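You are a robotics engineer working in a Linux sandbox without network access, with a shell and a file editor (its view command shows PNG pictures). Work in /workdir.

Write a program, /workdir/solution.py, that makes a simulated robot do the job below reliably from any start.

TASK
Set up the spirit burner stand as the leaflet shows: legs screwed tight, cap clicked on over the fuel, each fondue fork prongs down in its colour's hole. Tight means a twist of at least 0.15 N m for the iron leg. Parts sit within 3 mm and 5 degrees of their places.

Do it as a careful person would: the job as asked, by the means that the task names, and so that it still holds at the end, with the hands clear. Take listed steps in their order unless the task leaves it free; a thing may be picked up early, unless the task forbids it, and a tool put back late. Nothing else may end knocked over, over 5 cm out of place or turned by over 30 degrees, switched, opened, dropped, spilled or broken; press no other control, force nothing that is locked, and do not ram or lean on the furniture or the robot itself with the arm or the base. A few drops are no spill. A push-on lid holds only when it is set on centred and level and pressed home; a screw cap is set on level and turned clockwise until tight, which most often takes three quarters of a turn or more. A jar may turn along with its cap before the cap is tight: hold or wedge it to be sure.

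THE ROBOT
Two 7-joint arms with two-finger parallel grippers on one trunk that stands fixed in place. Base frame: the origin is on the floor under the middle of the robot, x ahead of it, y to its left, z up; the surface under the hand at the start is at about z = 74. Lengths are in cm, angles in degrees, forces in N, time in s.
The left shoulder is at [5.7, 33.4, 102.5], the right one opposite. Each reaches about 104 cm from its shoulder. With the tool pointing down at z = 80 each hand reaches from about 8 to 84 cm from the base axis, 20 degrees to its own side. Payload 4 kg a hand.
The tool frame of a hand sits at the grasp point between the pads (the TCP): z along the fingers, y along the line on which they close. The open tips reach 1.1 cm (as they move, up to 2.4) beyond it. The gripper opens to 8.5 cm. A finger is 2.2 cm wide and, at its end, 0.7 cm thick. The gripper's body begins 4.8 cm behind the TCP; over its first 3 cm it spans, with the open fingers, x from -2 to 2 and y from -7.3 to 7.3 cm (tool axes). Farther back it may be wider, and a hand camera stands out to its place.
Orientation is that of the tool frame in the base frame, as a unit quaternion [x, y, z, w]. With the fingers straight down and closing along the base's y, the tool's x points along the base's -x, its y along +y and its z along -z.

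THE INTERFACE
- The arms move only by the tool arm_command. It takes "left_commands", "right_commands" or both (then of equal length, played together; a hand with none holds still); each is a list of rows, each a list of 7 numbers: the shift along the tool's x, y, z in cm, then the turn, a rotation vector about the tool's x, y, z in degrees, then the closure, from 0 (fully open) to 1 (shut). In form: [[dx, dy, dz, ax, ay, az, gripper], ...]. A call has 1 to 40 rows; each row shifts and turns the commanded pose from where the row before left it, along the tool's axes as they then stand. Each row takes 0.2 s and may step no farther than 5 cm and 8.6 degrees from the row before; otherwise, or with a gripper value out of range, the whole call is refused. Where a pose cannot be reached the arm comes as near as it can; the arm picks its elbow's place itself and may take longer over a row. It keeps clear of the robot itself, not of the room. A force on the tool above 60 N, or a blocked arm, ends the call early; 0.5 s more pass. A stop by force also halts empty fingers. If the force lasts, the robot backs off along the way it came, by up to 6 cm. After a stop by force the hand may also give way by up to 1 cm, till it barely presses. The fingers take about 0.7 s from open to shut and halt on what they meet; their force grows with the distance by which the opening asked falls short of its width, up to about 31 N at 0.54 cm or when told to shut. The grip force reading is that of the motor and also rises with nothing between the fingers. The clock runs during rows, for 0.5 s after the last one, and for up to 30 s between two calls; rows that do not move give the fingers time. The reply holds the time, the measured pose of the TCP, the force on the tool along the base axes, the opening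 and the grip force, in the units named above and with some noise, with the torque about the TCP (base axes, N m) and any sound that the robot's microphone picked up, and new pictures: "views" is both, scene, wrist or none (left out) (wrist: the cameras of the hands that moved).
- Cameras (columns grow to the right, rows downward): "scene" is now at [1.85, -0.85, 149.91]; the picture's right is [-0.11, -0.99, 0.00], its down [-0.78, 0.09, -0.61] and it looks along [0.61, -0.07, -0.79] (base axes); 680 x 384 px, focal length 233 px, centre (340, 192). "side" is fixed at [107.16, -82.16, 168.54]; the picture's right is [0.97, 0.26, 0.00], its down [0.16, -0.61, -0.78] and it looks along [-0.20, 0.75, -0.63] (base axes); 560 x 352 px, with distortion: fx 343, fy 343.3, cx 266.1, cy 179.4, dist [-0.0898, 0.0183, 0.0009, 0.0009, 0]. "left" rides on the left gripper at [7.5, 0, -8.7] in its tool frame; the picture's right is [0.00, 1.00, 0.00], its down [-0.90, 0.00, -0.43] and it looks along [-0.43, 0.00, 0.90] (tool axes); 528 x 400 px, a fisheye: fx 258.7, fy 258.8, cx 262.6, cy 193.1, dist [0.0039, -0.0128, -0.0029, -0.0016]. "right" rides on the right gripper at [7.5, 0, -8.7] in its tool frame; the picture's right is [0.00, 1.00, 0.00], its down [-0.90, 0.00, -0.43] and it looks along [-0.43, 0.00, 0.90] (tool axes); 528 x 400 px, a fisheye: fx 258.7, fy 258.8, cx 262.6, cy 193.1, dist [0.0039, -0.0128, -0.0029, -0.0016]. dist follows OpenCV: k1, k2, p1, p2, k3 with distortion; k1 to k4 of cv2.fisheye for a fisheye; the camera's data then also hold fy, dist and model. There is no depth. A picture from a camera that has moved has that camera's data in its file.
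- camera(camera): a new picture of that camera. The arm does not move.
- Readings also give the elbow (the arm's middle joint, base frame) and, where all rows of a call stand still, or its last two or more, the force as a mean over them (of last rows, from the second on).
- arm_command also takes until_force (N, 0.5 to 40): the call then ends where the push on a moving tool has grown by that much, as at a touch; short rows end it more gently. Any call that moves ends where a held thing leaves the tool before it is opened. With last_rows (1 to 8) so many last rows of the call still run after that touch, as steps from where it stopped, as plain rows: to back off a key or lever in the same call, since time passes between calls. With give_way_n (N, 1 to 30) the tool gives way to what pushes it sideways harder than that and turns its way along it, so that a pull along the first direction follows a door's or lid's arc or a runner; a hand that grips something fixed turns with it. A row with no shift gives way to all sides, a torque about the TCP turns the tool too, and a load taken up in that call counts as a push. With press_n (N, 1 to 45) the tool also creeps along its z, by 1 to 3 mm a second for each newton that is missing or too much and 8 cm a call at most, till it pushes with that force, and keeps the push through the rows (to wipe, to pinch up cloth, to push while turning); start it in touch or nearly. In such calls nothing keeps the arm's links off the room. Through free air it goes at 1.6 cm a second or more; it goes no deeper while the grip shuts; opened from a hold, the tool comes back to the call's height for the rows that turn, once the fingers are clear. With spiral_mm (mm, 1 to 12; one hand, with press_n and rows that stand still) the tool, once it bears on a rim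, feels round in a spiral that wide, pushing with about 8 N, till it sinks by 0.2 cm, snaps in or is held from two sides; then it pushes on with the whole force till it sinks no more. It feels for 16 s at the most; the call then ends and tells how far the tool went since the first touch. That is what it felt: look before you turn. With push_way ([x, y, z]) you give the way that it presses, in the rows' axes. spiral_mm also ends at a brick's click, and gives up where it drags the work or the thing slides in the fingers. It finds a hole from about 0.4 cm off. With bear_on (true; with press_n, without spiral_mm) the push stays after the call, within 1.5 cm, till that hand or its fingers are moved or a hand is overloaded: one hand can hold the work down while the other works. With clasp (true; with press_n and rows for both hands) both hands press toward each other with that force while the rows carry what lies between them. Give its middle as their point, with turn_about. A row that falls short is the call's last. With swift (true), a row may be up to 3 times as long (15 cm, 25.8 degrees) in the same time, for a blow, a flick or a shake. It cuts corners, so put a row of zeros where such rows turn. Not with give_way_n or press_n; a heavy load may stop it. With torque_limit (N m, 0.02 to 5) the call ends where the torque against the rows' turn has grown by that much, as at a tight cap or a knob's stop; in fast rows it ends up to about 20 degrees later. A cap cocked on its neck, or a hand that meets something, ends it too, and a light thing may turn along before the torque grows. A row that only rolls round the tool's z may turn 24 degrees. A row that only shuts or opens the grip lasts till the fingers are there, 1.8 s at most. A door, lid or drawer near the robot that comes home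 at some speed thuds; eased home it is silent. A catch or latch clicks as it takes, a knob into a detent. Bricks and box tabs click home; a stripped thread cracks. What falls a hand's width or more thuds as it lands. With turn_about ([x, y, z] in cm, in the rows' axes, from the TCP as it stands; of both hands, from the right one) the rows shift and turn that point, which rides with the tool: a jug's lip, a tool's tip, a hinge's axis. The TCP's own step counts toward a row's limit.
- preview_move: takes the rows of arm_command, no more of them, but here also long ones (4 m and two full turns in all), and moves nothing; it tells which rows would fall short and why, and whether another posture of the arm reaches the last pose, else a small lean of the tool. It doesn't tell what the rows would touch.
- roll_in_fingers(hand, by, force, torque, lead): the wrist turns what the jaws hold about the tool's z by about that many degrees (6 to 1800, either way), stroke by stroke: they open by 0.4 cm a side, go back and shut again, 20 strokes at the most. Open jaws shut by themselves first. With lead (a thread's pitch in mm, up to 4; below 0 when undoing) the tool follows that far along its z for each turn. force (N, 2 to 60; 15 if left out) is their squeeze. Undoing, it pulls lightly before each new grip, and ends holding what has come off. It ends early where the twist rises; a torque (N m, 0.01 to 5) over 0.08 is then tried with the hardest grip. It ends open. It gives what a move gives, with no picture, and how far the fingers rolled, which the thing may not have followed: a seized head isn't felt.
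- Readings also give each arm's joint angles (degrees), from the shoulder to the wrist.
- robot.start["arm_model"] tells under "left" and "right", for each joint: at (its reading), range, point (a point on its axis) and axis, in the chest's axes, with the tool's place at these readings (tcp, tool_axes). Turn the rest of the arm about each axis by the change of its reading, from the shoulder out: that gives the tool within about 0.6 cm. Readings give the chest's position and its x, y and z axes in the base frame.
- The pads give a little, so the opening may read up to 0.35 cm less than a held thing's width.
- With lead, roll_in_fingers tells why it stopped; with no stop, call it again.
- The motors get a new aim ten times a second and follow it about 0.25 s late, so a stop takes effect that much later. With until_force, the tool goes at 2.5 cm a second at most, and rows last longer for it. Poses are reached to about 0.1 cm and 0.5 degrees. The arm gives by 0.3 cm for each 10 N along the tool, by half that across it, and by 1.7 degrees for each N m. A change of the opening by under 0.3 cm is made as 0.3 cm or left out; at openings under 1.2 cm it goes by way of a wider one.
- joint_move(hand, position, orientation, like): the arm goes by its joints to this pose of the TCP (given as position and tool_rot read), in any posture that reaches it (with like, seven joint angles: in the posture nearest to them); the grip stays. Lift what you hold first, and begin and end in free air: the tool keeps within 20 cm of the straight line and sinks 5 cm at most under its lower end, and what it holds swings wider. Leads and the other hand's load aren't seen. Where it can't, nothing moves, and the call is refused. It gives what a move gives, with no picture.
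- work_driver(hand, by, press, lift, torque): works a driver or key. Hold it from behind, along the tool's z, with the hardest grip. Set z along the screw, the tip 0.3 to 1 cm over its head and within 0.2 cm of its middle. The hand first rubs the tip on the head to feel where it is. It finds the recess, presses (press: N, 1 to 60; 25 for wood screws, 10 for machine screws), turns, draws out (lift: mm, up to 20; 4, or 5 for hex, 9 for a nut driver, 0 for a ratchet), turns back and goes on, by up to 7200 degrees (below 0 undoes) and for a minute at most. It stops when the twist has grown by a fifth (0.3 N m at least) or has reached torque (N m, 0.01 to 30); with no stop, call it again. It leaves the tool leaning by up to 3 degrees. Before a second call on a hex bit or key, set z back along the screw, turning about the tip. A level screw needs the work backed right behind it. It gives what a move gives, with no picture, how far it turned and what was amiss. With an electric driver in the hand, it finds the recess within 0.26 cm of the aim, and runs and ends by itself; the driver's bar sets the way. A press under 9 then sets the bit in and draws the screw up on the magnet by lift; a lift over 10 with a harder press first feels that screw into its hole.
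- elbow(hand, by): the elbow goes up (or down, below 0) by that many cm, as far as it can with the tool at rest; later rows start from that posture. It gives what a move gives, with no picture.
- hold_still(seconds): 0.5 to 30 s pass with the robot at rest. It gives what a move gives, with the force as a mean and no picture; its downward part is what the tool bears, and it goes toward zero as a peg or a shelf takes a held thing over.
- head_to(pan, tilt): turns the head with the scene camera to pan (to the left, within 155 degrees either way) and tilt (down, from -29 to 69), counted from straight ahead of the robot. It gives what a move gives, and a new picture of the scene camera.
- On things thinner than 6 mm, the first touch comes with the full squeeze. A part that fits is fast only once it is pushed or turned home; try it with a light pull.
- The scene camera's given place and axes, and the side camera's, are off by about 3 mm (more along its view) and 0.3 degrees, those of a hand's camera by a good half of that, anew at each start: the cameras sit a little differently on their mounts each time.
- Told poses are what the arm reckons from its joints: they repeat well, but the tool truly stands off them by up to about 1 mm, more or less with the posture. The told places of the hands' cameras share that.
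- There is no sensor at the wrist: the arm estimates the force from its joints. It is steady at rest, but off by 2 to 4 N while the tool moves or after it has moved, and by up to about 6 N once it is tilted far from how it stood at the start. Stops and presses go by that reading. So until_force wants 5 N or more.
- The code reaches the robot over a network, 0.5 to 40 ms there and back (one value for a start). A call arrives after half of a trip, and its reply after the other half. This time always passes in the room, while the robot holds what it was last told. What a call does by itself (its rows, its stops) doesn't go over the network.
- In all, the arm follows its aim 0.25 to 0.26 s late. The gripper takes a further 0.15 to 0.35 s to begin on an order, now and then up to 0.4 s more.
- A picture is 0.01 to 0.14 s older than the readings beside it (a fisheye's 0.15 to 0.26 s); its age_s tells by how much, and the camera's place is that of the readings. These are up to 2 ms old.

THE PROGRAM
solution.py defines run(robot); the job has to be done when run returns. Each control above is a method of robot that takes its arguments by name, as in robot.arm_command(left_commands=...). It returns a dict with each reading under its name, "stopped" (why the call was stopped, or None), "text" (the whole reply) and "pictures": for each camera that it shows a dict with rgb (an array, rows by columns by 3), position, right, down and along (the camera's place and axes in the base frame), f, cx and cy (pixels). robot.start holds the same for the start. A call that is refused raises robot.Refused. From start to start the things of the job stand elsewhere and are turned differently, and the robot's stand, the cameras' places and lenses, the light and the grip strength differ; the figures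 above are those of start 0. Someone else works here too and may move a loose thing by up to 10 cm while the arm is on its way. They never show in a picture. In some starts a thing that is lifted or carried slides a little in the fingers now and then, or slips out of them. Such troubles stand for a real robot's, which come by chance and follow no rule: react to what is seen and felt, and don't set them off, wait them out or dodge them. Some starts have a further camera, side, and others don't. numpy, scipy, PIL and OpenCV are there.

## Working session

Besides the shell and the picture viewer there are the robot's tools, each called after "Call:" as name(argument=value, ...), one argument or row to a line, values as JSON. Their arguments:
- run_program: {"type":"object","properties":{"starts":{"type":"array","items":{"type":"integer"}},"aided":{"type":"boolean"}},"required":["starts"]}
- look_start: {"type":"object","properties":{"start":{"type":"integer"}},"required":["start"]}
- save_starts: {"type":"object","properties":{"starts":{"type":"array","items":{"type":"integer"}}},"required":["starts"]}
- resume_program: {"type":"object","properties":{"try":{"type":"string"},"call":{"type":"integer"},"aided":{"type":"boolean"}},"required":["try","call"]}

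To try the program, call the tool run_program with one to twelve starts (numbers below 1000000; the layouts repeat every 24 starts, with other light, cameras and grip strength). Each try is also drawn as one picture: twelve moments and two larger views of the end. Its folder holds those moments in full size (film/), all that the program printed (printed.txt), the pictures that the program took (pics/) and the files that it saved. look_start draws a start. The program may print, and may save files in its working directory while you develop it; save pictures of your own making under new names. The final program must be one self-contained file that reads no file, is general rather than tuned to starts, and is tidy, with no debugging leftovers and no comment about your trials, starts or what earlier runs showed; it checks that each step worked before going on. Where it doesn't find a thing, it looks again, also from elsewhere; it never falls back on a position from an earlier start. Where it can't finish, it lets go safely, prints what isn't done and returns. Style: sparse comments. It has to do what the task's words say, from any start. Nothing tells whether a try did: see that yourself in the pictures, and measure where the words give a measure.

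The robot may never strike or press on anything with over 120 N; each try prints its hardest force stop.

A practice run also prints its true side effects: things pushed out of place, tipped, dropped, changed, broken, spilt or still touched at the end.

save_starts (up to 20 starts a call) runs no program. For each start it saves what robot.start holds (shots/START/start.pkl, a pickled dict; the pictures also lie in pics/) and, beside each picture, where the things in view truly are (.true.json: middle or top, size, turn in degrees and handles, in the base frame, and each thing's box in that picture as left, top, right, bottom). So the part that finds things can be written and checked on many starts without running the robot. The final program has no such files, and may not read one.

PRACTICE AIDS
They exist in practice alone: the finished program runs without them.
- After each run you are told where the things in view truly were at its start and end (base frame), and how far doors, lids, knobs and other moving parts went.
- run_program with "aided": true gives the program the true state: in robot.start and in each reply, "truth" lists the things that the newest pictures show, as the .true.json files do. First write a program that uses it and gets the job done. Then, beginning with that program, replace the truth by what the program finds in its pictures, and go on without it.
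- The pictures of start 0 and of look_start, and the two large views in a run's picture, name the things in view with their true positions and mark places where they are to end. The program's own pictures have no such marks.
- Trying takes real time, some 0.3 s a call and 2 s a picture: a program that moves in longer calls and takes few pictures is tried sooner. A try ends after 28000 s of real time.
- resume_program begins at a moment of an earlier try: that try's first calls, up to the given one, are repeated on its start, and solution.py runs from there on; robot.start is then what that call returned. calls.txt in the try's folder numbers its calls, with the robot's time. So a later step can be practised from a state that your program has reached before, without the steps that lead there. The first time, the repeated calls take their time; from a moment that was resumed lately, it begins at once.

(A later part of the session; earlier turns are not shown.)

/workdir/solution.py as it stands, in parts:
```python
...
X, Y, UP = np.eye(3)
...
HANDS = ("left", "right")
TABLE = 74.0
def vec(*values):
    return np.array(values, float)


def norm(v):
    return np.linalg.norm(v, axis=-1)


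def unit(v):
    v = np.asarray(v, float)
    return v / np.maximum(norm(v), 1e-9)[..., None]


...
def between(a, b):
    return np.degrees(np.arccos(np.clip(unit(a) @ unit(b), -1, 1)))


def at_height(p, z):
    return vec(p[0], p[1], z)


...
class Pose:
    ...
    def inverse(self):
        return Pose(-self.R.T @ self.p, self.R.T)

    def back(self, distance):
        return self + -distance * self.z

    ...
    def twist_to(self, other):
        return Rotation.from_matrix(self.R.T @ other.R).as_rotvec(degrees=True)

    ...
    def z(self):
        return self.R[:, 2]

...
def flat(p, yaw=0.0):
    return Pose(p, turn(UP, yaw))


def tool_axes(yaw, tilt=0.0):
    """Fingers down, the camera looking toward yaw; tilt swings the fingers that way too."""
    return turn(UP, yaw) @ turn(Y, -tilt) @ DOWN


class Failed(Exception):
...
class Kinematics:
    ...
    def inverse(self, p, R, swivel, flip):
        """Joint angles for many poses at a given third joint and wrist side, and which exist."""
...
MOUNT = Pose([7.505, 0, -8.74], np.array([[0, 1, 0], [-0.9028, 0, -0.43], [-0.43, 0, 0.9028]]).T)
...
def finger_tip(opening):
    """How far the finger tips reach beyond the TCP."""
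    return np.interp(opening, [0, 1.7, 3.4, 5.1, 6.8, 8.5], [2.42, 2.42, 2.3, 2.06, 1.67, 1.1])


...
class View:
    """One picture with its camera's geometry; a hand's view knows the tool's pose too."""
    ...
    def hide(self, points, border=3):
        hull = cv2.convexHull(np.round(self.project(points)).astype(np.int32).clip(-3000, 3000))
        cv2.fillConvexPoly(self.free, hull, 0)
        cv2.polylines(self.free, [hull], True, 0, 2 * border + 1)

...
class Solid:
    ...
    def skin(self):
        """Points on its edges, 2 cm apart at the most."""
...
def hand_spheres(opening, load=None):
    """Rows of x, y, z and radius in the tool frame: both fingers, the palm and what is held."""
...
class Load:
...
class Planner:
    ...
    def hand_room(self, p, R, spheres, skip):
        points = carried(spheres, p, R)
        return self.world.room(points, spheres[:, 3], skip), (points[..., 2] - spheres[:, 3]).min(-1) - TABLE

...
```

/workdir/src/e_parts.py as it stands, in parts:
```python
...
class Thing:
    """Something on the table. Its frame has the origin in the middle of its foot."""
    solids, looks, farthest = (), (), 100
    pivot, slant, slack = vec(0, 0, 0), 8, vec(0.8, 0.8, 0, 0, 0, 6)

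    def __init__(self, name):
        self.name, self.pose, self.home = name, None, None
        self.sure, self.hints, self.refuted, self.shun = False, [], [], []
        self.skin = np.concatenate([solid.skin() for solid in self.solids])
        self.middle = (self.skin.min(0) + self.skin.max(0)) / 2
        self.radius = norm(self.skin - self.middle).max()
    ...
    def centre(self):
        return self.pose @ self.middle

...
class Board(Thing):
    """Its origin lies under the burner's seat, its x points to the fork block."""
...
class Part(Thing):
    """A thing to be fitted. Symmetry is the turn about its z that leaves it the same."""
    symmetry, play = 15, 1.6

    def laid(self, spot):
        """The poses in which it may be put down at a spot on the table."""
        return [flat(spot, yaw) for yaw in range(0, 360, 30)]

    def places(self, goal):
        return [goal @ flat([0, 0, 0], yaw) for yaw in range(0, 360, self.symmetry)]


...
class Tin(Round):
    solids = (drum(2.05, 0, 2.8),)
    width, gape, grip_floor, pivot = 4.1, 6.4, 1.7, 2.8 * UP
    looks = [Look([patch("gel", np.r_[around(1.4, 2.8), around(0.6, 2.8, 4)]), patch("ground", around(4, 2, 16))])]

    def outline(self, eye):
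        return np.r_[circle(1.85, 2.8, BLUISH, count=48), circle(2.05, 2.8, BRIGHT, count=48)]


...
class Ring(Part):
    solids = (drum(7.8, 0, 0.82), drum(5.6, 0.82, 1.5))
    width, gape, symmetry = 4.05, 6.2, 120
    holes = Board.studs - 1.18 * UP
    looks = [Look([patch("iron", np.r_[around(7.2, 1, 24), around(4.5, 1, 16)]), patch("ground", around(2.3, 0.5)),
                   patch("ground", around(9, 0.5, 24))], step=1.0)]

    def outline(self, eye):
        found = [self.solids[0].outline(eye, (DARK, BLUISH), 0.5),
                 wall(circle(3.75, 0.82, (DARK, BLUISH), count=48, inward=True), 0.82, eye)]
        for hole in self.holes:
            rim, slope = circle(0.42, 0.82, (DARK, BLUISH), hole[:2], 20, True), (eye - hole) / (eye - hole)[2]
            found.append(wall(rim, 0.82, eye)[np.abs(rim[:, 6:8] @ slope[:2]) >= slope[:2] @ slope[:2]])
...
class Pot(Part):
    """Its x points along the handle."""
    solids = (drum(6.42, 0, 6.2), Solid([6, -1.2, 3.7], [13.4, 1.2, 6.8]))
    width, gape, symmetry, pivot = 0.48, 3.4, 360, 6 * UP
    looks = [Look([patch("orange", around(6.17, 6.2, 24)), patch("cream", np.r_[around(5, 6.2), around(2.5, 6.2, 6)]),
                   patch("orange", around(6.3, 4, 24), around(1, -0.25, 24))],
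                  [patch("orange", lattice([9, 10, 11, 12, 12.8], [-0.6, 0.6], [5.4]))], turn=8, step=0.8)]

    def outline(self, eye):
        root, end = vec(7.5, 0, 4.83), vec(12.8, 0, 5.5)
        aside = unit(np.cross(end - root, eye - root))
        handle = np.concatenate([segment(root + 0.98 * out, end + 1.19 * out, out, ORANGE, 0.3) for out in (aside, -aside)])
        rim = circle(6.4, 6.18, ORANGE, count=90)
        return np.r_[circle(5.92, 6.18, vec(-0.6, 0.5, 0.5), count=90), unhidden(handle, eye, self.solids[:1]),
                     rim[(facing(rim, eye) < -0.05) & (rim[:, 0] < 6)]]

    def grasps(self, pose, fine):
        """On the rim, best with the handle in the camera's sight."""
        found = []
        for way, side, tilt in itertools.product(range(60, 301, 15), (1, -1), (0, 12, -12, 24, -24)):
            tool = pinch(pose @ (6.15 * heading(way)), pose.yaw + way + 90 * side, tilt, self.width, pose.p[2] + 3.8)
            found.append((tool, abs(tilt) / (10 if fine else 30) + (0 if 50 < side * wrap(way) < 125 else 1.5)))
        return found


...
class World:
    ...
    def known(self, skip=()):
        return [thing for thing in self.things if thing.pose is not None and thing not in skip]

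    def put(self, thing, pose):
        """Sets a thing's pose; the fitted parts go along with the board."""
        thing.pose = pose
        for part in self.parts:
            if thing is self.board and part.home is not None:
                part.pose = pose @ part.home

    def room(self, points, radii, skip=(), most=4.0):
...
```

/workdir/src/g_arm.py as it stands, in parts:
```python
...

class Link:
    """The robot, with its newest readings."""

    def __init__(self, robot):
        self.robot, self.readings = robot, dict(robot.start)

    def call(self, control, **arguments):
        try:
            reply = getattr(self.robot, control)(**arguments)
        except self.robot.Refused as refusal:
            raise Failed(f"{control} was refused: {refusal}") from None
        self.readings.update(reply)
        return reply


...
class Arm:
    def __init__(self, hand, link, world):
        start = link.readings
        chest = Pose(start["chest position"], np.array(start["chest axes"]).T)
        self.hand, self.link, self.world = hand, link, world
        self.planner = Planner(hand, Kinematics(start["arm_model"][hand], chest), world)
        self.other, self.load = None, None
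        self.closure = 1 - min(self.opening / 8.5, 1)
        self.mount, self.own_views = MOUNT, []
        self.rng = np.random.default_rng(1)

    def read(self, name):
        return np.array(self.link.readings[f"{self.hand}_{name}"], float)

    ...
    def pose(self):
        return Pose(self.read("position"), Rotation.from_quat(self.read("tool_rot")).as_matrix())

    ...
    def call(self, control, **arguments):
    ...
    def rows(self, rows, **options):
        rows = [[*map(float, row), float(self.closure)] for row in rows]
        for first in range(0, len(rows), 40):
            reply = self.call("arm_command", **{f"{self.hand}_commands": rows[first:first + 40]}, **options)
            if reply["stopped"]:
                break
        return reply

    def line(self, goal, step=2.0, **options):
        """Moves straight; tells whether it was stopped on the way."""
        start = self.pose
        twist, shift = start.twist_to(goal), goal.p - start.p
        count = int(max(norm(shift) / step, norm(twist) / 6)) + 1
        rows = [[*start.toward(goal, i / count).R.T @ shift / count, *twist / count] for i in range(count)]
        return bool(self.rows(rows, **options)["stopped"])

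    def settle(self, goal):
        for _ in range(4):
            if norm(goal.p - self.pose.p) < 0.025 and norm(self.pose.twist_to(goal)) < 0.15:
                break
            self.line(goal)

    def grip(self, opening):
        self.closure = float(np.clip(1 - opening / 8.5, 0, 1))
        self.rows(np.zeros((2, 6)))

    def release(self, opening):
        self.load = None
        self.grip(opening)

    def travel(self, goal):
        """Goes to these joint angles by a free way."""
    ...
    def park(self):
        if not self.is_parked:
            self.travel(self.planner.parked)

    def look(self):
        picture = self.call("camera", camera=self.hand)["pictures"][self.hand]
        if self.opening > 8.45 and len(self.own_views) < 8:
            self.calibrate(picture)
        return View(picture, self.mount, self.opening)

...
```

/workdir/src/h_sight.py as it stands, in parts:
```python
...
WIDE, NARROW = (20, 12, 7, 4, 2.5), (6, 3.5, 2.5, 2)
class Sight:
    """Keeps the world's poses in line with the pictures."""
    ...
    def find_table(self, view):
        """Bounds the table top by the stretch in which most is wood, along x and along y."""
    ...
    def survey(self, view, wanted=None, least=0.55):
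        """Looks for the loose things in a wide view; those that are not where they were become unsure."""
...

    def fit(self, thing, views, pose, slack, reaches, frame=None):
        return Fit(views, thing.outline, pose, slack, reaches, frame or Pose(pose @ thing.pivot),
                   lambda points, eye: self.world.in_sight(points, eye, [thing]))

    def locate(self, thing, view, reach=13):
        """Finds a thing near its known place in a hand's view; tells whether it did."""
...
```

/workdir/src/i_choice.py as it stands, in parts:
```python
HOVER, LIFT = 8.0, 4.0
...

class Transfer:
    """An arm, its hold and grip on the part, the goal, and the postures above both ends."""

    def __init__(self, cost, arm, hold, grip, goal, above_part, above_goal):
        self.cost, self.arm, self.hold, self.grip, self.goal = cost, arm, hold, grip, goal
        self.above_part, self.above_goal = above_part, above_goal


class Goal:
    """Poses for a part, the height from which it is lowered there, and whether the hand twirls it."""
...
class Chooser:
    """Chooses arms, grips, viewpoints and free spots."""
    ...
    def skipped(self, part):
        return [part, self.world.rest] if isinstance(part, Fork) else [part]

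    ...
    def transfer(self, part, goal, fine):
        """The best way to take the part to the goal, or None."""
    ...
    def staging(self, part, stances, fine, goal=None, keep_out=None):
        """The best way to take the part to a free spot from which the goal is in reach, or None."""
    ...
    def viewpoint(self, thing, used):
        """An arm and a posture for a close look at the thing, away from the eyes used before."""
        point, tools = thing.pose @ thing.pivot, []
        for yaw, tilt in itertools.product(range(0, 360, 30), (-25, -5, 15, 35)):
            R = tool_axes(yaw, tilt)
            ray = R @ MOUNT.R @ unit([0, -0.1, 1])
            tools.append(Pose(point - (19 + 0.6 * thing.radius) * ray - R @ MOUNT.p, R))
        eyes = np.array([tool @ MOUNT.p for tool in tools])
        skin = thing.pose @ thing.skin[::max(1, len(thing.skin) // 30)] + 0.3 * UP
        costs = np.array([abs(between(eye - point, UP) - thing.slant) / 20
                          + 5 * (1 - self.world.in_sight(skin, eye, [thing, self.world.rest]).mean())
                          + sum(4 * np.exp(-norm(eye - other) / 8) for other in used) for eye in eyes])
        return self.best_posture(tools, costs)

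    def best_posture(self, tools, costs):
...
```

```bash
cd /workdir; cat > src/j_finder.py <<'E'


class Finder:
    """Moves the head and the hands so as to see things."""

    def __init__(self, link, world, arms, sight, chooser):
        self.link, self.world, self.arms, self.sight, self.chooser = link, world, arms, sight, chooser

    def head_view(self, pan=0, tilt=52):
        for arm in self.arms:
            arm.park()
        self.link.call("head_to", pan=pan, tilt=tilt)
        return View(self.link.call("camera", camera="scene")["pictures"]["scene"])

    def view_from(self, arm, joints):
        arm.other.park()
        if arm.opening < 8.45:
            arm.grip(8.5)
        arm.travel(joints)
        return arm.look()

    def inspect(self, thing, looks=2, reach=13):
        """Looks at the thing's place from close by; tells whether it is there."""
        used = []
        for _ in range(looks):
            arm, joints = self.chooser.viewpoint(thing, used)
            if arm is None:
                break
            view = self.view_from(arm, joints)
            used.append(view.pose.p)
            if self.sight.locate(thing, view, reach):
                return True
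        return False

    def wide_views(self):
        """Views of the table, first by the head and then by the hands."""
        for pan, tilt in ((0, 52), (25, 48), (-25, 48)):
            yield self.head_view(pan, tilt)
        for x, y in ((50, 42), (78, 38), (78, 0), (52, 0), (50, -42), (78, -38)):
            tools = [aimed_at(vec(x, y, TABLE), 42, yaw, tilt) for yaw in range(0, 360, 30) for tilt in (-25, -5, 15)]
            arm, joints = self.chooser.best_posture(tools, [between(tool.R @ MOUNT.z, -UP) / 15 for tool in tools])
            if arm is not None:
                yield self.view_from(arm, joints)

    def confirm(self, thing):
        """Checks the thing's supposed places one after the other."""
        guesses = ([thing.pose] if thing.pose is not None else []) + thing.hints
        thing.hints = []
        for guess in guesses:
            self.world.put(thing, guess)
            if self.inspect(thing):
                return True
            thing.refuted.append(guess)
        thing.pose = None
        return False

    def find(self, thing):
        if thing.sure or self.confirm(thing):
            return
        for least in (0.55, 0.4):
            thing.refuted = []
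            for view in self.wide_views():
                self.sight.survey(view, [thing], least)
                if self.confirm(thing):
                    return
        raise Failed(f"the {thing.name} is nowhere to be seen")

    def refresh(self):
        """Looks over the table, and closely at whatever is not where it was."""
        self.sight.survey(self.head_view())
        unsure = [thing for thing in self.world.known() if not thing.sure and thing.outline]
        for thing in sorted(unsure, key=lambda thing: thing.centre[1]):
            self.confirm(thing)
E
cat > src/k_handler.py <<'E'


class Handler:
    """Picks parts up, carries them and sets them down."""

    def __init__(self, world, sight, chooser):
        self.world, self.sight, self.chooser = world, sight, chooser

    def reach_for(self, part, plan):
        """Brings the open fingers around the part, looking on the way."""
        arm = plan.arm
        arm.other.park()
        arm.grip(plan.hold.gape)
        arm.travel(plan.above_part)
        planned, jaws = part.pose @ plan.grip, hand_spheres(plan.hold.gape)
        for distance in (3.5, 0.0, None):
            if not self.sight.locate(part, arm.look()) and distance is not None:
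                part.sure = False
                raise Moved(f"the {part.name} is not where it was")
            tool = part.pose @ plan.grip
            room = arm.planner.hand_room(tool.p[None], tool.R[None], jaws, self.chooser.skipped(part))[0][0]
            if norm(tool.p - planned.p) > 0.4 + 0.4 * (distance or 0) or norm(tool.twist_to(planned)) > 8 or room < 0:
                raise Moved(f"the {part.name} has moved")
            planned = tool
            if distance is not None and arm.line(tool.back(distance), 0.8, until_force=9):
                part.sure = False
                raise Failed(f"the fingers met something at the {part.name}")
        arm.settle(planned)

    def grasp(self, part, plan):
        arm = plan.arm
        self.reach_for(part, plan)
        arm.grip(0)
        if abs(arm.opening - plan.hold.width) > 0.4 or arm.opening < 0.25:
            part.sure = False
            raise Failed(f"the fingers missed the {part.name}")
        arm.load = Load(part, plan.grip.inverse(), plan.hold)

    def pick(self, part, plan):
        self.grasp(part, plan)
        plan.arm.line(plan.arm.pose + LIFT * UP, 1.0)
        self.check_load(plan.arm, plan.arm.look())

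    def check_load(self, arm, view):
        """Measures how the part lies in the fingers."""
        load = arm.load
        part, pads = load.part, view.tool.back(0.8 - finger_tip(arm.opening))
        before = view.tool @ load.in_tool
        fit = self.sight.fit(part, [view], before, part.sliding, WIDE, pads)
        if norm(fit.pose.p - before.p) < 0.25 and between(fit.pose.z, before.z) < 2 or fit.score < 0.5:
            steady = self.sight.fit(part, [view], before, part.steady, NARROW, pads)
            fit = steady if steady.score > fit.score - 0.1 else fit
        if fit.score > 0.4:
            load.in_tool = view.tool.inverse() @ fit.pose
            part.pose = arm.pose @ load.in_tool
        return fit.score > 0.4

    def bring_to(self, arm, pose):
        """Moves the held part straight to this pose, stopping at a touch."""
        return arm.line(pose @ arm.load.in_tool.inverse(), 1.0, until_force=9)

    def lower(self, arm, pose, entry):
        """Lowers the held part till it bears on something; returns how far above the pose that is."""
        tool = pose @ arm.load.in_tool.inverse()
        if not self.bring_to(arm, pose + (entry + 0.4) * UP):
            arm.settle(tool + (entry + 0.4) * UP)
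            arm.line(tool + -0.45 * UP, 0.14, until_force=6)
        return arm.load.part.pose.p[2] - pose.p[2]

    def let_go(self, arm):
        load = arm.load
        arm.release(min(load.hold.width + load.part.play, load.hold.gape))
        arm.line(arm.pose.back(HOVER - 2), 1.5)

    def move(self, part, plan):
        """Takes the part to a place on the table."""
        arm = plan.arm
        self.pick(part, plan)
        arm.travel(plan.above_goal)
        self.check_load(arm, arm.look())
        height = self.lower(arm, plan.goal, 0.2)
        if height > 0.6:
            raise Failed(f"the {part.name} met something on the way down")
        self.let_go(arm)
        part.pose = plan.goal
        part.sure = self.sight.locate(part, arm.look())
E
cat > src/l_job.py <<'E'


class Step:
    """A part and its place on the anchor.

    It is lowered from rise, can first meet something at entry and is in when under leeway, all above that place.
    """

    def __init__(self, part, anchor, place, rise, entry, leeway, finish=None):
        self.part, self.anchor, self.place, self.finish = part, anchor, place, finish
        self.rise, self.entry, self.leeway = rise, entry, leeway

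    def goal(self):
        return Goal(self.part.places(self.anchor.pose @ self.place), self.rise, isinstance(self.part, Leg))


class Job:
    def __init__(self, robot):
        self.link, self.world = Link(robot), World()
        self.arms = left, right = [Arm(hand, self.link, self.world) for hand in HANDS]
        left.other, right.other = right, left
        self.sight, self.chooser = Sight(self.world, self.arms), Chooser(self.world, self.arms)
        self.finder = Finder(self.link, self.world, self.arms, self.sight, self.chooser)
        self.handler = Handler(self.world, self.sight, self.chooser)
        world, board = self.world, self.world.board
        self.steps = [Step(world.cup, board, flat(2 * UP), 9, 0.7, 0.3),
                      Step(world.tin, world.cup, flat(0.4 * UP), 9, 2.0, 0.9),
                      Step(world.cap, world.cup, flat(1.4 * UP), 9, 1.8, 0.7, self.click),
                      *(Step(leg, board, flat(stud + 0.4 * UP), 5, 0.4, 0.2, self.screw)
                        for leg, stud in zip(world.legs, Board.studs)),
                      Step(world.ring, board, flat(10.6 * UP), 4.5, 0.85, 0.35),
                      Step(world.pot, world.ring, flat(0.82 * UP), 4.5, 0.8, 0.3),
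                      *(Step(fork, board, flat(Board.holes[fork.colour] - 4.5 * UP), 7.5, 4.5, 2.0) for fork in world.forks)]

    def run(self):
        tasks = [("look over the table", self.begin), ("bring the board within reach", self.fetch_board),
                 *((f"fit the {step.part.name}", lambda step=step: self.fit(step)) for step in self.steps)]
        for number, (name, task) in enumerate(tasks):
            if not self.insist(task):
                print("Not done:", "; ".join(name for name, _ in tasks[number:]))
                break
        self.insist(self.stand_clear)

    def insist(self, task, attempts=7):
        for _ in range(attempts):
            try:
                task()
                return True
            except Failed as trouble:
                print(f"{self.link.readings['clock']:.0f} s: {trouble}")
                self.recover()
        return False

    def recover(self):
        for arm in self.arms:
            try:
                if arm.load:
                    self.put_aside(arm)
                elif not arm.is_parked:
                    arm.grip(max(arm.opening, min(arm.opening + 1.5, 8.5)))
                    arm.line(arm.pose.back(5), 1.5, until_force=12)
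            except Failed as trouble:
                print(trouble)

    def put_aside(self, arm):
        part = arm.load.part
        arm.line(arm.pose + LIFT * UP, 1.0, until_force=12)
        part.sure = False
        self.handler.let_go(arm)

    def stand_clear(self):
        for arm in self.arms:
            arm.park()

    def begin(self):
        for arm in self.arms:
            if not arm.is_parked:
                arm.line(Pose(at_height(arm.pose.p, 107), arm.pose.R))
                arm.look()
        view = self.finder.head_view()
        for arm in self.arms:
            arm.look()
        self.sight.find_table(view)
        self.finder.refresh()
        self.finder.find(self.world.board)

    def fetch_board(self):
        pass

    def way_to(self, step):
        """A transfer that takes the part to its place, after moving it to where that can be done."""
        part, chooser = step.part, self.chooser
        for _ in range(4):
            self.finder.find(part)
            goal, is_leg = step.goal(), isinstance(part, Leg)
            lies = is_leg and part.pose.z[2] < 0.7
            plan = None if lies else chooser.transfer(part, goal, True)
            if plan:
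                return plan
            plan = chooser.staging(part, part.stood if is_leg else part.laid, lies, goal)
            plan = plan or lies and chooser.staging(part, part.laid, False)
            if not plan:
                break
            self.handler.move(part, plan)
        raise Failed(f"no way is found to bring the {part.name} to its place")

    def fit(self, step):
        part, world, handler = step.part, self.world, self.handler
        self.finder.refresh()
        self.finder.find(world.board)
        if part is world.pot:
            step.place = flat(step.place.p, world.board.pose.yaw + 230 - world.ring.pose.yaw)
        plan = self.way_to(step)
        arm, place = plan.arm, step.anchor.pose.inverse() @ plan.goal
        handler.pick(part, plan)
        arm.travel(plan.above_goal)
        for attempt in range(4):
            self.aim(arm, step, place)
            if handler.lower(arm, step.anchor.pose @ place, step.entry) < step.leeway:
                break
            arm.line(arm.pose + (step.rise - step.entry) * UP)
        else:
            raise Failed(f"the {part.name} does not go into its place")
        if step.finish:
            step.finish(arm, step.anchor.pose @ place)
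        seated = part.pose
        handler.let_go(arm)
        part.pose = Pose(at_height(seated.p, (step.anchor.pose @ place).p[2]), (step.anchor.pose @ place).R)
        self.verify(arm, step, step.anchor.pose @ place)

    def aim(self, arm, step, place):
        """Measures the held part and its place, from above it and again from close over it."""
        world, part, views = self.world, step.part, []
        for height in (None, step.entry + 1.0):
            if height is not None:
                self.handler.bring_to(arm, step.anchor.pose @ place + height * UP)
            view = arm.look()
            self.handler.check_load(arm, view)
            for solid in part.solids:
                view.hide(part.pose @ solid.skin())
            views.append(view)
            for thing in dict.fromkeys([world.board, step.anchor]):
                fit = self.sight.fit(thing, views, thing.pose, [0.3, 0.3, 0, 0, 0, thing is world.board], NARROW, skip=[part])
                if fit.score > 0.5:
                    world.put(thing, fit.pose)
                elif thing is world.board and fit.count > 40:
                    world.board.sure = False
                    raise Failed("the board is not where it was")

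    def verify(self, arm, step, goal):
        part, board = step.part, self.world.board
        view = arm.look()
        fit = self.sight.fit(board, [view], board.pose, [0.3, 0.3, 0, 0, 0, 1], NARROW)
        if not (self.sight.locate(part, view, 0) or self.finder.inspect(part, 3, 0)):
            part.sure = False
            raise Failed(f"the {part.name} is not seen in its place")
        part.home = board.pose.inverse() @ part.pose

    def click(self, arm, goal):
        for force in (32, 42):
            reply = arm.rows(np.zeros((8, 6)), press_n=force)
            if "snap" in reply["text"]:
                arm.line(arm.pose + 0.05 * UP)
                return
        raise Failed("the cap does not click")

    def screw(self, arm, goal):
        for _ in range(2):
            reply = arm.call("roll_in_fingers", hand=arm.hand, by=1800, force=25, torque=0.22, lead=0.8)
            if "twist" in reply["text"]:
                return
        raise Failed("the leg does not get tight")
E
cat > src/z_run.py <<'E'


def run(robot):
    Job(robot).run()
E
python - <<'E'
def sub(f,a,b):
    s=open(f).read();assert s.count(a)>=1,(f,a);open(f,'w').write(s.replace(a,b,1))
f='/workdir/src/i_choice.py'
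sub(f,'''        point, tools = thing.pose @ thing.pivot, []
        for yaw, tilt in itertools.product(range(0, 360, 30), (-25, -5, 15, 35)):
            R = tool_axes(yaw, tilt)
            ray = R @ MOUNT.R @ unit([0, -0.1, 1])
            tools.append(Pose(point - (19 + 0.6 * thing.radius) * ray - R @ MOUNT.p, R))
''','''        point = thing.pose @ thing.pivot
        tools = [aimed_at(point, 19 + 0.6 * thing.radius, yaw, tilt) for yaw in range(0, 360, 30) for tilt in (-25, -5, 15, 35)]
''')
sub(f,'''class Transfer:''','''def aimed_at(point, distance, yaw, tilt):
    """The tool pose whose camera sees the point from that far."""
    R = tool_axes(yaw, tilt)
    return Pose(point - R @ (MOUNT @ (distance * unit([0, -0.1, 1]))), R)


class Transfer:''')
f='/workdir/src/h_sight.py'
sub(f,'''reaches, frame=None):
''','''reaches, frame=None, skip=()):
''')
sub(f,'eye, [thing]))','eye, [thing, *skip]))')
f='/workdir/src/g_arm.py'
sub(f,'''class Link:''','''class Moved(Failed):
    pass


class Link:''')
sub(f,'''    def look(self):
''','''    def look(self):
        self.call("hold_still", seconds=0.5)
''')
sub(f,'''                self.load = None
                raise Slipped''','''                self.load, part.sure = None, False
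                raise Slipped''')
f='/workdir/src/e_parts.py'
sub(f,'solids, looks, farthest = (), (), 100','solids, looks, outline, farthest = (), (), None, 100')
sub(f,'''    symmetry, play = 15, 1.6
''','''    symmetry, play = 15, 1.6
    steady, sliding = vec(0.15, 0.1, 0.03, 0.2, 0.3, 0.2), vec(0.6, 0.1, 0.6, 0.5, 8, 0.5)
''')
sub(f,'width, gape, grip_floor, pivot = 4.1, 6.4, 1.7','width, gape, grip_floor, pivot = 4.1, 6.4, 1.5')
sub(f,'''    width, gape, symmetry = 4.05, 6.2, 120
''','''    width, gape, symmetry = 4.05, 6.2, 120
    steady, sliding = vec(0.2, 0.1, 0.05, 1.5, 0.5, 1.5), vec(0.6, 0.1, 0.3, 4, 6, 4)
''')
sub(f,'''3.4, 360, 6 * UP
''','''3.4, 360, 6 * UP
    steady, sliding = vec(0.2, 0.1, 0.05, 2, 0.5, 1.5), vec(0.6, 0.15, 0.6, 5, 8, 4)
''')
sub(f,'''        thing.pose = pose
        for part in self.parts:
''','''        thing.pose = pose
        if thing.home is not None:
            thing.home = self.board.pose.inverse() @ pose
        for part in self.parts:
''')
E
cat > dev_log.py <<'E'


import pickle, time, traceback
np.set_printoptions(precision=2, suppress=True, linewidth=200)
LOG = open("log.txt", "w", buffering=1)
STATE = {}
def log(*a):
    print(f"[{STATE['link'].readings['clock']:.0f}s c{STATE.get('n', 0)}]", *a, file=LOG)
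def wrap_method(cls, name, after=None, before=None):
    old = getattr(cls, name)
    def new(self, *a, **k):
        if before: before(self, *a, **k)
        r = old(self, *a, **k)
        if after: after(self, r, *a, **k)
        return r
    setattr(cls, name, new)
def _call(self, r, control, **k):
    STATE["n"] = STATE.get("n", 0) + 1
    if control == "camera": STATE["pic"] = STATE["n"]
    if r.get("heard"): log("  heard", r["heard"], control)
    if r["stopped"] and "until_force" not in k: log("  stopped", control, r["stopped"])
    if control == "roll_in_fingers":
        log("  roll", r[k["hand"] + "_position"], [l for l in r["text"].split("\n") if not l.startswith(("left", "right", "chest", "head p", "clock", "truth"))][:6])
wrap_method(Link, "call", _call)
def _fit(self, f, thing, views, pose, slack, reaches, frame=None, skip=()):
    if frame is not None or skip:
        log("    fit", thing.name, "hand" if frame is not None else "aim", f"{f.score:.2f}/{f.count}", f.shift, "sd", f.spread)
        keep(thing, views[-1], f, "fit")
wrap_method(Sight, "fit", _fit)
KEEP = open("views.pkl", "wb")
def keep(thing, v, f, kind):
    pickle.dump(dict(n=STATE["pic"], name=thing.name, kind=kind, cam=(v.pose.p, v.pose.R), tool=(v.tool.p, v.tool.R), pose=(f.pose.p, f.pose.R),
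                     edges=f.edges[:, :3].astype(np.float32), found=getattr(f, "found", None), score=f.score, free=cv2.imencode(".png", v.free)[1],
                     png=cv2.imencode(".png", v.rgb.astype(np.uint8))[1] if STATE.get("kept") != STATE["pic"] else None,
                     lens=(v.focal, v.centre, v.lens), world={t.name: (t.pose.p, t.pose.R) for t in STATE["job"].world.known()}), KEEP)
    STATE["kept"] = STATE["pic"]; KEEP.flush()
def _loc0(self, thing, view, reach=13): STATE["was"] = thing.pose
def _loc(self, ok, thing, view, reach=13):
    f = self.last
    log("  locate", thing.name, ok, f"{f.score:.2f}/{f.count}", "at", f.pose @ thing.pivot, "by", f.pose @ thing.pivot - STATE["was"] @ thing.pivot, f"{norm(STATE['was'].twist_to(f.pose)):.1f}deg")
    keep(thing, view, f, "locate")
wrap_method(Sight, "locate", _loc, _loc0)
wrap_method(Sight, "survey", lambda s, r, v, *a, **k: log("survey unsure:", [(t.name, (t.pose @ t.pivot)[:2].round().tolist()) for t in s.world.things if not t.sure and t.pose is not None and t.outline], "missing:", [t.name for t in s.world.things if t.pose is None]))
wrap_method(Handler, "grasp", lambda s, r, part, plan: log("  grasped", plan.arm.opening), lambda s, part, plan: log("grasp", part.name, plan.arm.hand, f"cost {plan.cost:.1f} tilt {between((part.pose @ plan.grip).z, -UP):.0f}", "to", plan.goal.p))
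wrap_method(Handler, "lower", lambda s, r, arm, pose, entry: log(f"  LOWERED {arm.load.part.name} {r:.2f}", "off", (arm.load.part.pose.p - pose.p)[:2], "F", arm.read("force")))
wrap_method(Job, "fit", lambda s, r, step: log("DONE", step.part.name, step.part.home.p, f"{step.part.home.yaw:.1f} lean {between(step.part.home.z, UP):.1f}"))
def _print(*a):
    log("!!", *a); _p(*a)
_p, print_ = print, _print
def run(robot):
    job = STATE["job"] = Job(robot); STATE["link"] = job.link
    job.steps = job.steps[:STEPS]
    globals()["print"] = lambda *a, **k: _p(*a, **k) if k else _print(*a)
    t = time.process_time()
    try: job.run()
    except Exception: print(traceback.format_exc()[-1200:])
    _p(f"end {job.link.readings['clock']:.0f} s, cpu {time.process_time() - t:.0f} s, calls {STATE['n']}")
E
cat > mk.sh <<'E'
#!/bin/bash
cd /workdir; cat src/[a-y]_*.py > solution.py; echo -e "\n\nSTEPS = ${1:-12}" >> solution.py; cat dev_log.py >> solution.py; python -c "import ast;ast.parse(open('solution.py').read())"
E
chmod +x mk.sh; ./mk.sh 4; python -c "import lib"
```

```text
(no output)
```

Call:
run_program(
  starts=[15],
)

```text
start 15: the program ran to its end; ended at 754 s after 515 calls; force stops 0; side effects: none; picture: runs/017_start15/film.png
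truly, at the start (base frame, cm): fondue board middle [45.9, 2.6, 77.5], turned -60.0 degrees; burner cup middle [66.1, -11.6, 75.2], turned -178.0 degrees; fuel tin middle [74.9, -32.2, 75.4], turned -68.0 degrees; pot ring middle [48.4, 41.8, 74.7], turned 84.0 degrees; small caquelon middle [77.1, 43.2, 77.4], turned -70.0 degrees; red dipping fork middle [60.6, -19.5, 76.1], turned -98.0 degrees; yellow dipping fork middle [59.9, -23.6, 76.1], turned -98.0 degrees; green dipping fork middle [59.3, -27.8, 76.1], turned -98.0 degrees; blue dipping fork middle [58.7, -32.0, 76.1], turned -98.0 degrees; iron leg middle [79.1, 21.6, 75.3], turned 84.0 degrees; iron leg middle [38.8, 25.7, 75.3], turned -100.0 degrees; iron leg middle [49.1, 26.2, 75.3], turned 164.0 degrees; burner cap middle [53.4, -40.4, 75.1], turned 176.0 degrees; fork rest middle [57.7, -25.4, 75.0], turned -98.0 degrees
truly, at the end (base frame, cm): fondue board middle [47.3, 4.1, 77.5], turned -62.0 degrees; burner cup middle [45.4, 7.4, 77.2], turned -162.0 degrees; fuel tin middle [45.4, 7.4, 77.8], turned -9.0 degrees; pot ring middle [48.4, 41.8, 74.7], turned 84.0 degrees; small caquelon middle [77.1, 43.2, 77.4], turned -70.0 degrees; red dipping fork middle [60.6, -19.5, 76.1], turned -98.0 degrees; yellow dipping fork middle [59.9, -23.6, 76.1], turned -98.0 degrees; green dipping fork middle [59.3, -27.8, 76.1], turned -98.0 degrees; blue dipping fork middle [58.7, -32.0, 76.1], turned -98.0 degrees; iron leg middle [79.1, 21.6, 75.3], turned 84.0 degrees; iron leg middle [51.2, 10.5, 80.7], turned 63.0 degrees; iron leg middle [49.1, 26.2, 75.3], turned 164.0 degrees; burner cap middle [45.4, 7.4, 78.5], turned -136.0 degrees
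161 s: the burner cup does not go into its place
388 s: the leg 1 has moved
472 s: the leg 1 does not go into its place
574 s: the leg 1 has moved
end 754 s, cpu 24 s, calls 513
```

```bash
cd /workdir; cut -c1-190 runs/017_start15/log.txt | head -75
```

```text
[14s c16] survey unsure: [('board', [47.0, 1.0]), ('burner cup', [66.0, -12.0]), ('fuel tin', [76.0, -33.0]), ('burner cap', [54.0, -41.0]), ('leg 1', [39.0, 26.0]), ('leg 2', [50.0, 26.0]),
[21s c19]   locate burner cap True 0.83/84 at [ 53.44 -40.35  76.2 ] by [-0.67  0.61  0.  ] 0.0deg
[26s c22]   locate fuel tin True 0.70/96 at [ 74.96 -32.22  76.8 ] by [-0.95  0.54  0.  ] 0.0deg
[30s c25]   locate blue fork True 0.88/111 at [ 52.37 -30.91  75.91] by [-0.75  0.68 -0.19] 0.6deg
[32s c28]   locate green fork True 0.73/81 at [ 52.96 -26.77  75.89] by [-0.77  0.58 -0.21] 0.4deg
[34s c31]   locate yellow fork True 0.81/110 at [ 53.6  -22.67  76.47] by [-0.65  0.51  0.37] 0.1deg
[36s c34]   locate red fork True 0.88/112 at [ 54.2  -18.47  75.89] by [-0.86  0.5  -0.21] 0.9deg
[40s c37]   locate burner cup True 0.84/121 at [ 66.15 -11.69  76.  ] by [ 0.62  0.08 -0.  ] 0.0deg
[45s c40]   locate board True 0.96/377 at [46.65  1.56 76.  ] by [-0.57  0.23  0.  ] 0.1deg
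[55s c46]   locate leg 3 True 0.87/187 at [79.09 21.57 75.25] by [-0.44 -0.44 -0.  ] 3.8deg
[62s c49]   locate leg 2 True 0.93/158 at [49.14 26.18 75.25] by [-0.95 -0.15 -0.  ] 2.0deg
[65s c52]   locate leg 1 True 0.92/162 at [38.81 25.76 75.25] by [-0.24 -0.62 -0.  ] 5.1deg
[73s c55]   locate pot ring True 1.00/202 at [48.39 41.74 74.  ] by [-0.17 -0.03 -0.  ] 0.5deg
[79s c58]   locate caquelon True 0.90/205 at [75.88 46.4  80.  ] by [-0.12 -0.04 -0.  ] 1.5deg
[84s c61] survey unsure: [] missing: []
[84s c61] grasp burner cup right cost 3.2 tilt 0 to [44.14  5.88 76.  ]
[92s c66]   locate burner cup True 0.88/121 at [ 66.17 -11.63  76.  ] by [0.03 0.06 0.  ] 0.0deg
[97s c69]   locate burner cup True 0.88/121 at [ 66.17 -11.65  76.  ] by [-0.   -0.02  0.  ] 0.0deg
[100s c72]   locate burner cup True 0.77/121 at [ 66.2  -11.69  76.  ] by [ 0.03 -0.04  0.  ] 0.0deg
[105s c77]   grasped 4.88
[107s c80]     fit burner cup hand 0.84/83 [ 0.23 -0.01 -0.09  0.02 -6.37  0.  ] sd [0.05 0.02 0.07 0.48 0.67 0.5 ]
[111s c84]     fit burner cup hand 0.81/83 [ 0.03 -0.   -0.03  0.01 -0.12  0.  ] sd [0.04 0.02 0.06 0.48 0.62 0.5 ]
[111s c84]     fit burner cup hand 0.80/83 [ 0.01 -0.   -0.    0.   -0.02 -0.  ] sd [0.02 0.02 0.03 0.2  0.27 0.2 ]
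[111s c84]     fit board aim 0.93/202 [-0.04 -0.01 -0.   -0.   -0.   -0.04] sd [0.02 0.01 0.   0.   0.   0.14]
[116s c87]     fit burner cup hand 0.81/81 [ 0.02 -0.03 -0.15 -0.02  5.12 -0.  ] sd [0.04 0.02 0.06 0.44 0.84 0.5 ]
[116s c87]     fit board aim 0.89/335 [ 0.02 -0.   -0.   -0.   -0.    0.07] sd [0.01 0.01 0.   0.   0.   0.11]
[121s c93]   LOWERED burner cup 0.86 off [0.02 0.06] F [-0.2  0.2  1.8]
[123s c96]     fit burner cup hand 0.87/83 [ 0.02  0.03  0.07 -0.01 -7.1   0.  ] sd [0.04 0.02 0.06 0.47 0.59 0.5 ]
[123s c96]     fit board aim 0.94/188 [-0.02  0.   -0.   -0.   -0.    0.03] sd [0.02 0.01 0.   0.   0.   0.15]
[128s c99]     fit burner cup hand 0.77/83 [ 0.08  0.01 -0.07 -0.06 -1.77 -0.01] sd [0.05 0.02 0.06 0.47 1.01 0.5 ]
[128s c99]     fit burner cup hand 0.70/84 [ 0.01  0.03 -0.   -0.   -0.02 -0.  ] sd [0.02 0.02 0.03 0.2  0.29 0.2 ]
[128s c99]     fit board aim 0.89/318 [ 0.02 -0.01 -0.   -0.   -0.    0.05] sd [0.01 0.01 0.   0.   0.   0.11]
[134s c105]   LOWERED burner cup 0.44 off [-0.06 -0.01] F [-1.7  1.2  0.1]
[136s c108]     fit burner cup hand 0.83/83 [ 0.01 -0.02 -0.02 -0.   -0.99 -0.  ] sd [0.05 0.02 0.06 0.47 0.78 0.5 ]
[136s c108]     fit burner cup hand 0.80/83 [-0.02 -0.02 -0.    0.   -0.03 -0.  ] sd [0.02 0.02 0.03 0.2  0.28 0.2 ]
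[136s c108]     fit board aim 0.94/160 [ 0.    0.01  0.    0.    0.   -0.1 ] sd [0.02 0.02 0.   0.   0.   0.16]
[141s c111]     fit burner cup hand 0.76/83 [ 0.09  0.01 -0.07 -0.02 -1.67 -0.  ] sd [0.05 0.02 0.06 0.47 0.94 0.5 ]
[141s c111]     fit burner cup hand 0.69/84 [ 0.02  0.01 -0.   -0.   -0.01 -0.  ] sd [0.02 0.02 0.03 0.2  0.29 0.2 ]
[141s c111]     fit board aim 0.93/289 [ 0.02 -0.01 -0.   -0.   -0.    0.05] sd [0.01 0.01 0.   0.   0.   0.12]
[147s c117]   LOWERED burner cup 0.47 off [-0.03  0.01] F [-1.  -1.9  0.5]
[149s c120]     fit burner cup hand 0.82/83 [ 0.   -0.01 -0.01 -0.01 -1.   -0.  ] sd [0.05 0.02 0.06 0.47 0.79 0.5 ]
[149s c120]     fit burner cup hand 0.83/83 [-0.01 -0.01 -0.    0.   -0.03  0.  ] sd [0.03 0.02 0.03 0.2  0.28 0.2 ]
[149s c120]     fit board aim 0.93/158 [-0.02  0.01 -0.    0.    0.   -0.03] sd [0.02 0.02 0.   0.   0.   0.16]
[154s c123]     fit burner cup hand 0.79/80 [-0.02 -0.02 -0.09 -0.09  5.77 -0.01] sd [0.05 0.02 0.06 0.44 0.78 0.5 ]
[154s c123]     fit board aim 0.90/287 [ 0.01 -0.01 -0.   -0.   -0.    0.06] sd [0.01 0.01 0.   0.   0.   0.11]
[159s c129]   LOWERED burner cup 0.85 off [-0.07  0.08] F [-2.1 -3.4  1.9]
[161s c130] !! 161 s: the burner cup does not go into its place
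[172s c137] survey unsure: [('burner cup', [44.0, 5.0])] missing: []
[179s c141]   locate burner cup True 0.88/91 at [43.99  5.79 78.  ] by [0.43 0.55 0.  ] 0.0deg
[179s c141] grasp burner cup left cost 2.9 tilt 0 to [44.12  5.86 76.  ]
[183s c145]   locate burner cup True 0.79/94 at [43.95  5.8  78.  ] by [-0.04  0.01  0.  ] 0.0deg
[187s c148]   locate burner cup True 0.84/94 at [43.97  5.8  78.  ] by [ 0.02 -0.    0.  ] 0.0deg
[190s c151]   locate burner cup True 0.65/94 at [43.97  5.79 78.  ] by [-0.01 -0.01  0.  ] 0.0deg
[195s c156]   grasped 4.88
[198s c159]     fit burner cup hand 0.96/83 [-0.03  0.   -0.06  0.01 -0.39  0.  ] sd [0.04 0.01 0.06 0.4  0.49 0.5 ]
[198s c159]     fit burner cup hand 0.96/84 [-0.05 -0.   -0.    0.   -0.04 -0.  ] sd [0.02 0.01 0.03 0.19 0.26 0.2 ]
[200s c162]     fit burner cup hand 0.99/83 [ 0.01  0.   -0.02 -0.   -0.25 -0.  ] sd [0.04 0.01 0.05 0.4  0.46 0.5 ]
[200s c162]     fit burner cup hand 0.99/84 [-0.    0.   -0.   -0.   -0.06 -0.  ] sd [0.02 0.01 0.03 0.19 0.25 0.2 ]
[200s c162]     fit board aim 0.90/306 [-0.13 -0.04 -0.    0.    0.    0.  ] sd [0.01 0.01 0.   0.   0.   0.07]
[204s c165]     fit burner cup hand 0.98/83 [ 0.06  0.   -0.1  -0.02  0.06 -0.  ] sd [0.04 0.02 0.06 0.41 0.49 0.5 ]
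[204s c165]     fit burner cup hand 0.81/84 [ 0.01 -0.   -0.   -0.    0.04  0.  ] sd [0.02 0.01 0.03 0.19 0.26 0.2 ]
[204s c165]     fit board aim 0.82/503 [ 0.   -0.02 -0.    0.    0.   -0.04] sd [0.01 0.01 0.   0.   0.   0.06]
[211s c171]   LOWERED burner cup 0.16 off [ 0.02 -0.01] F [-0.2 -0.4  1.4]
[214s c175]   locate burner cup True 0.77/94 at [44.02  5.85 78.  ] by [0.   0.05 0.  ] 0.0deg
[214s c175] DONE burner cup [-0.02  0.04  2.  ] 60.0 lean 0.0
[221s c179] survey unsure: [] missing: []
[221s c179] grasp fuel tin right cost 4.0 tilt 0 to [44.02  5.85 76.4 ]
[231s c184]   locate fuel tin True 0.57/96 at [ 75.04 -32.25  76.8 ] by [ 0.08 -0.03  0.  ] 0.0deg
[234s c187]   locate fuel tin True 0.50/96 at [ 75.03 -32.25  76.8 ] by [-0.01 -0.    0.  ] 0.0deg
[238s c190]   locate fuel tin True 0.55/96 at [ 74.99 -32.24  76.8 ] by [-0.04  0.01  0.  ] 0.0deg
[242s c195]   grasped 4.07
[244s c198]     fit fuel tin hand 0.59/61 [-0.08 -0.01  0.01 -0.04 -1.51 -0.  ] sd [0.14 0.02 0.17 0.46 1.75 0.5 ]
[244s c198]     fit fuel tin hand 0.57/61 [-0.05 -0.01 -0.01 -0.   -0.09 -0.  ] sd [0.03 0.02 0.03 0.2  0.29 0.2 ]
[248s c201]     fit fuel tin hand 0.54/61 [-0.   -0.01 -0.01  0.07 -0.65  0.  ] sd [0.14 0.02 0.17 0.46 1.74 0.5 ]
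[248s c201]     fit fuel tin hand 0.54/61 [-0.   -0.01 -0.01  0.01 -0.06  0.  ] sd [0.03 0.02 0.03 0.2  0.29 0.2 ]
```

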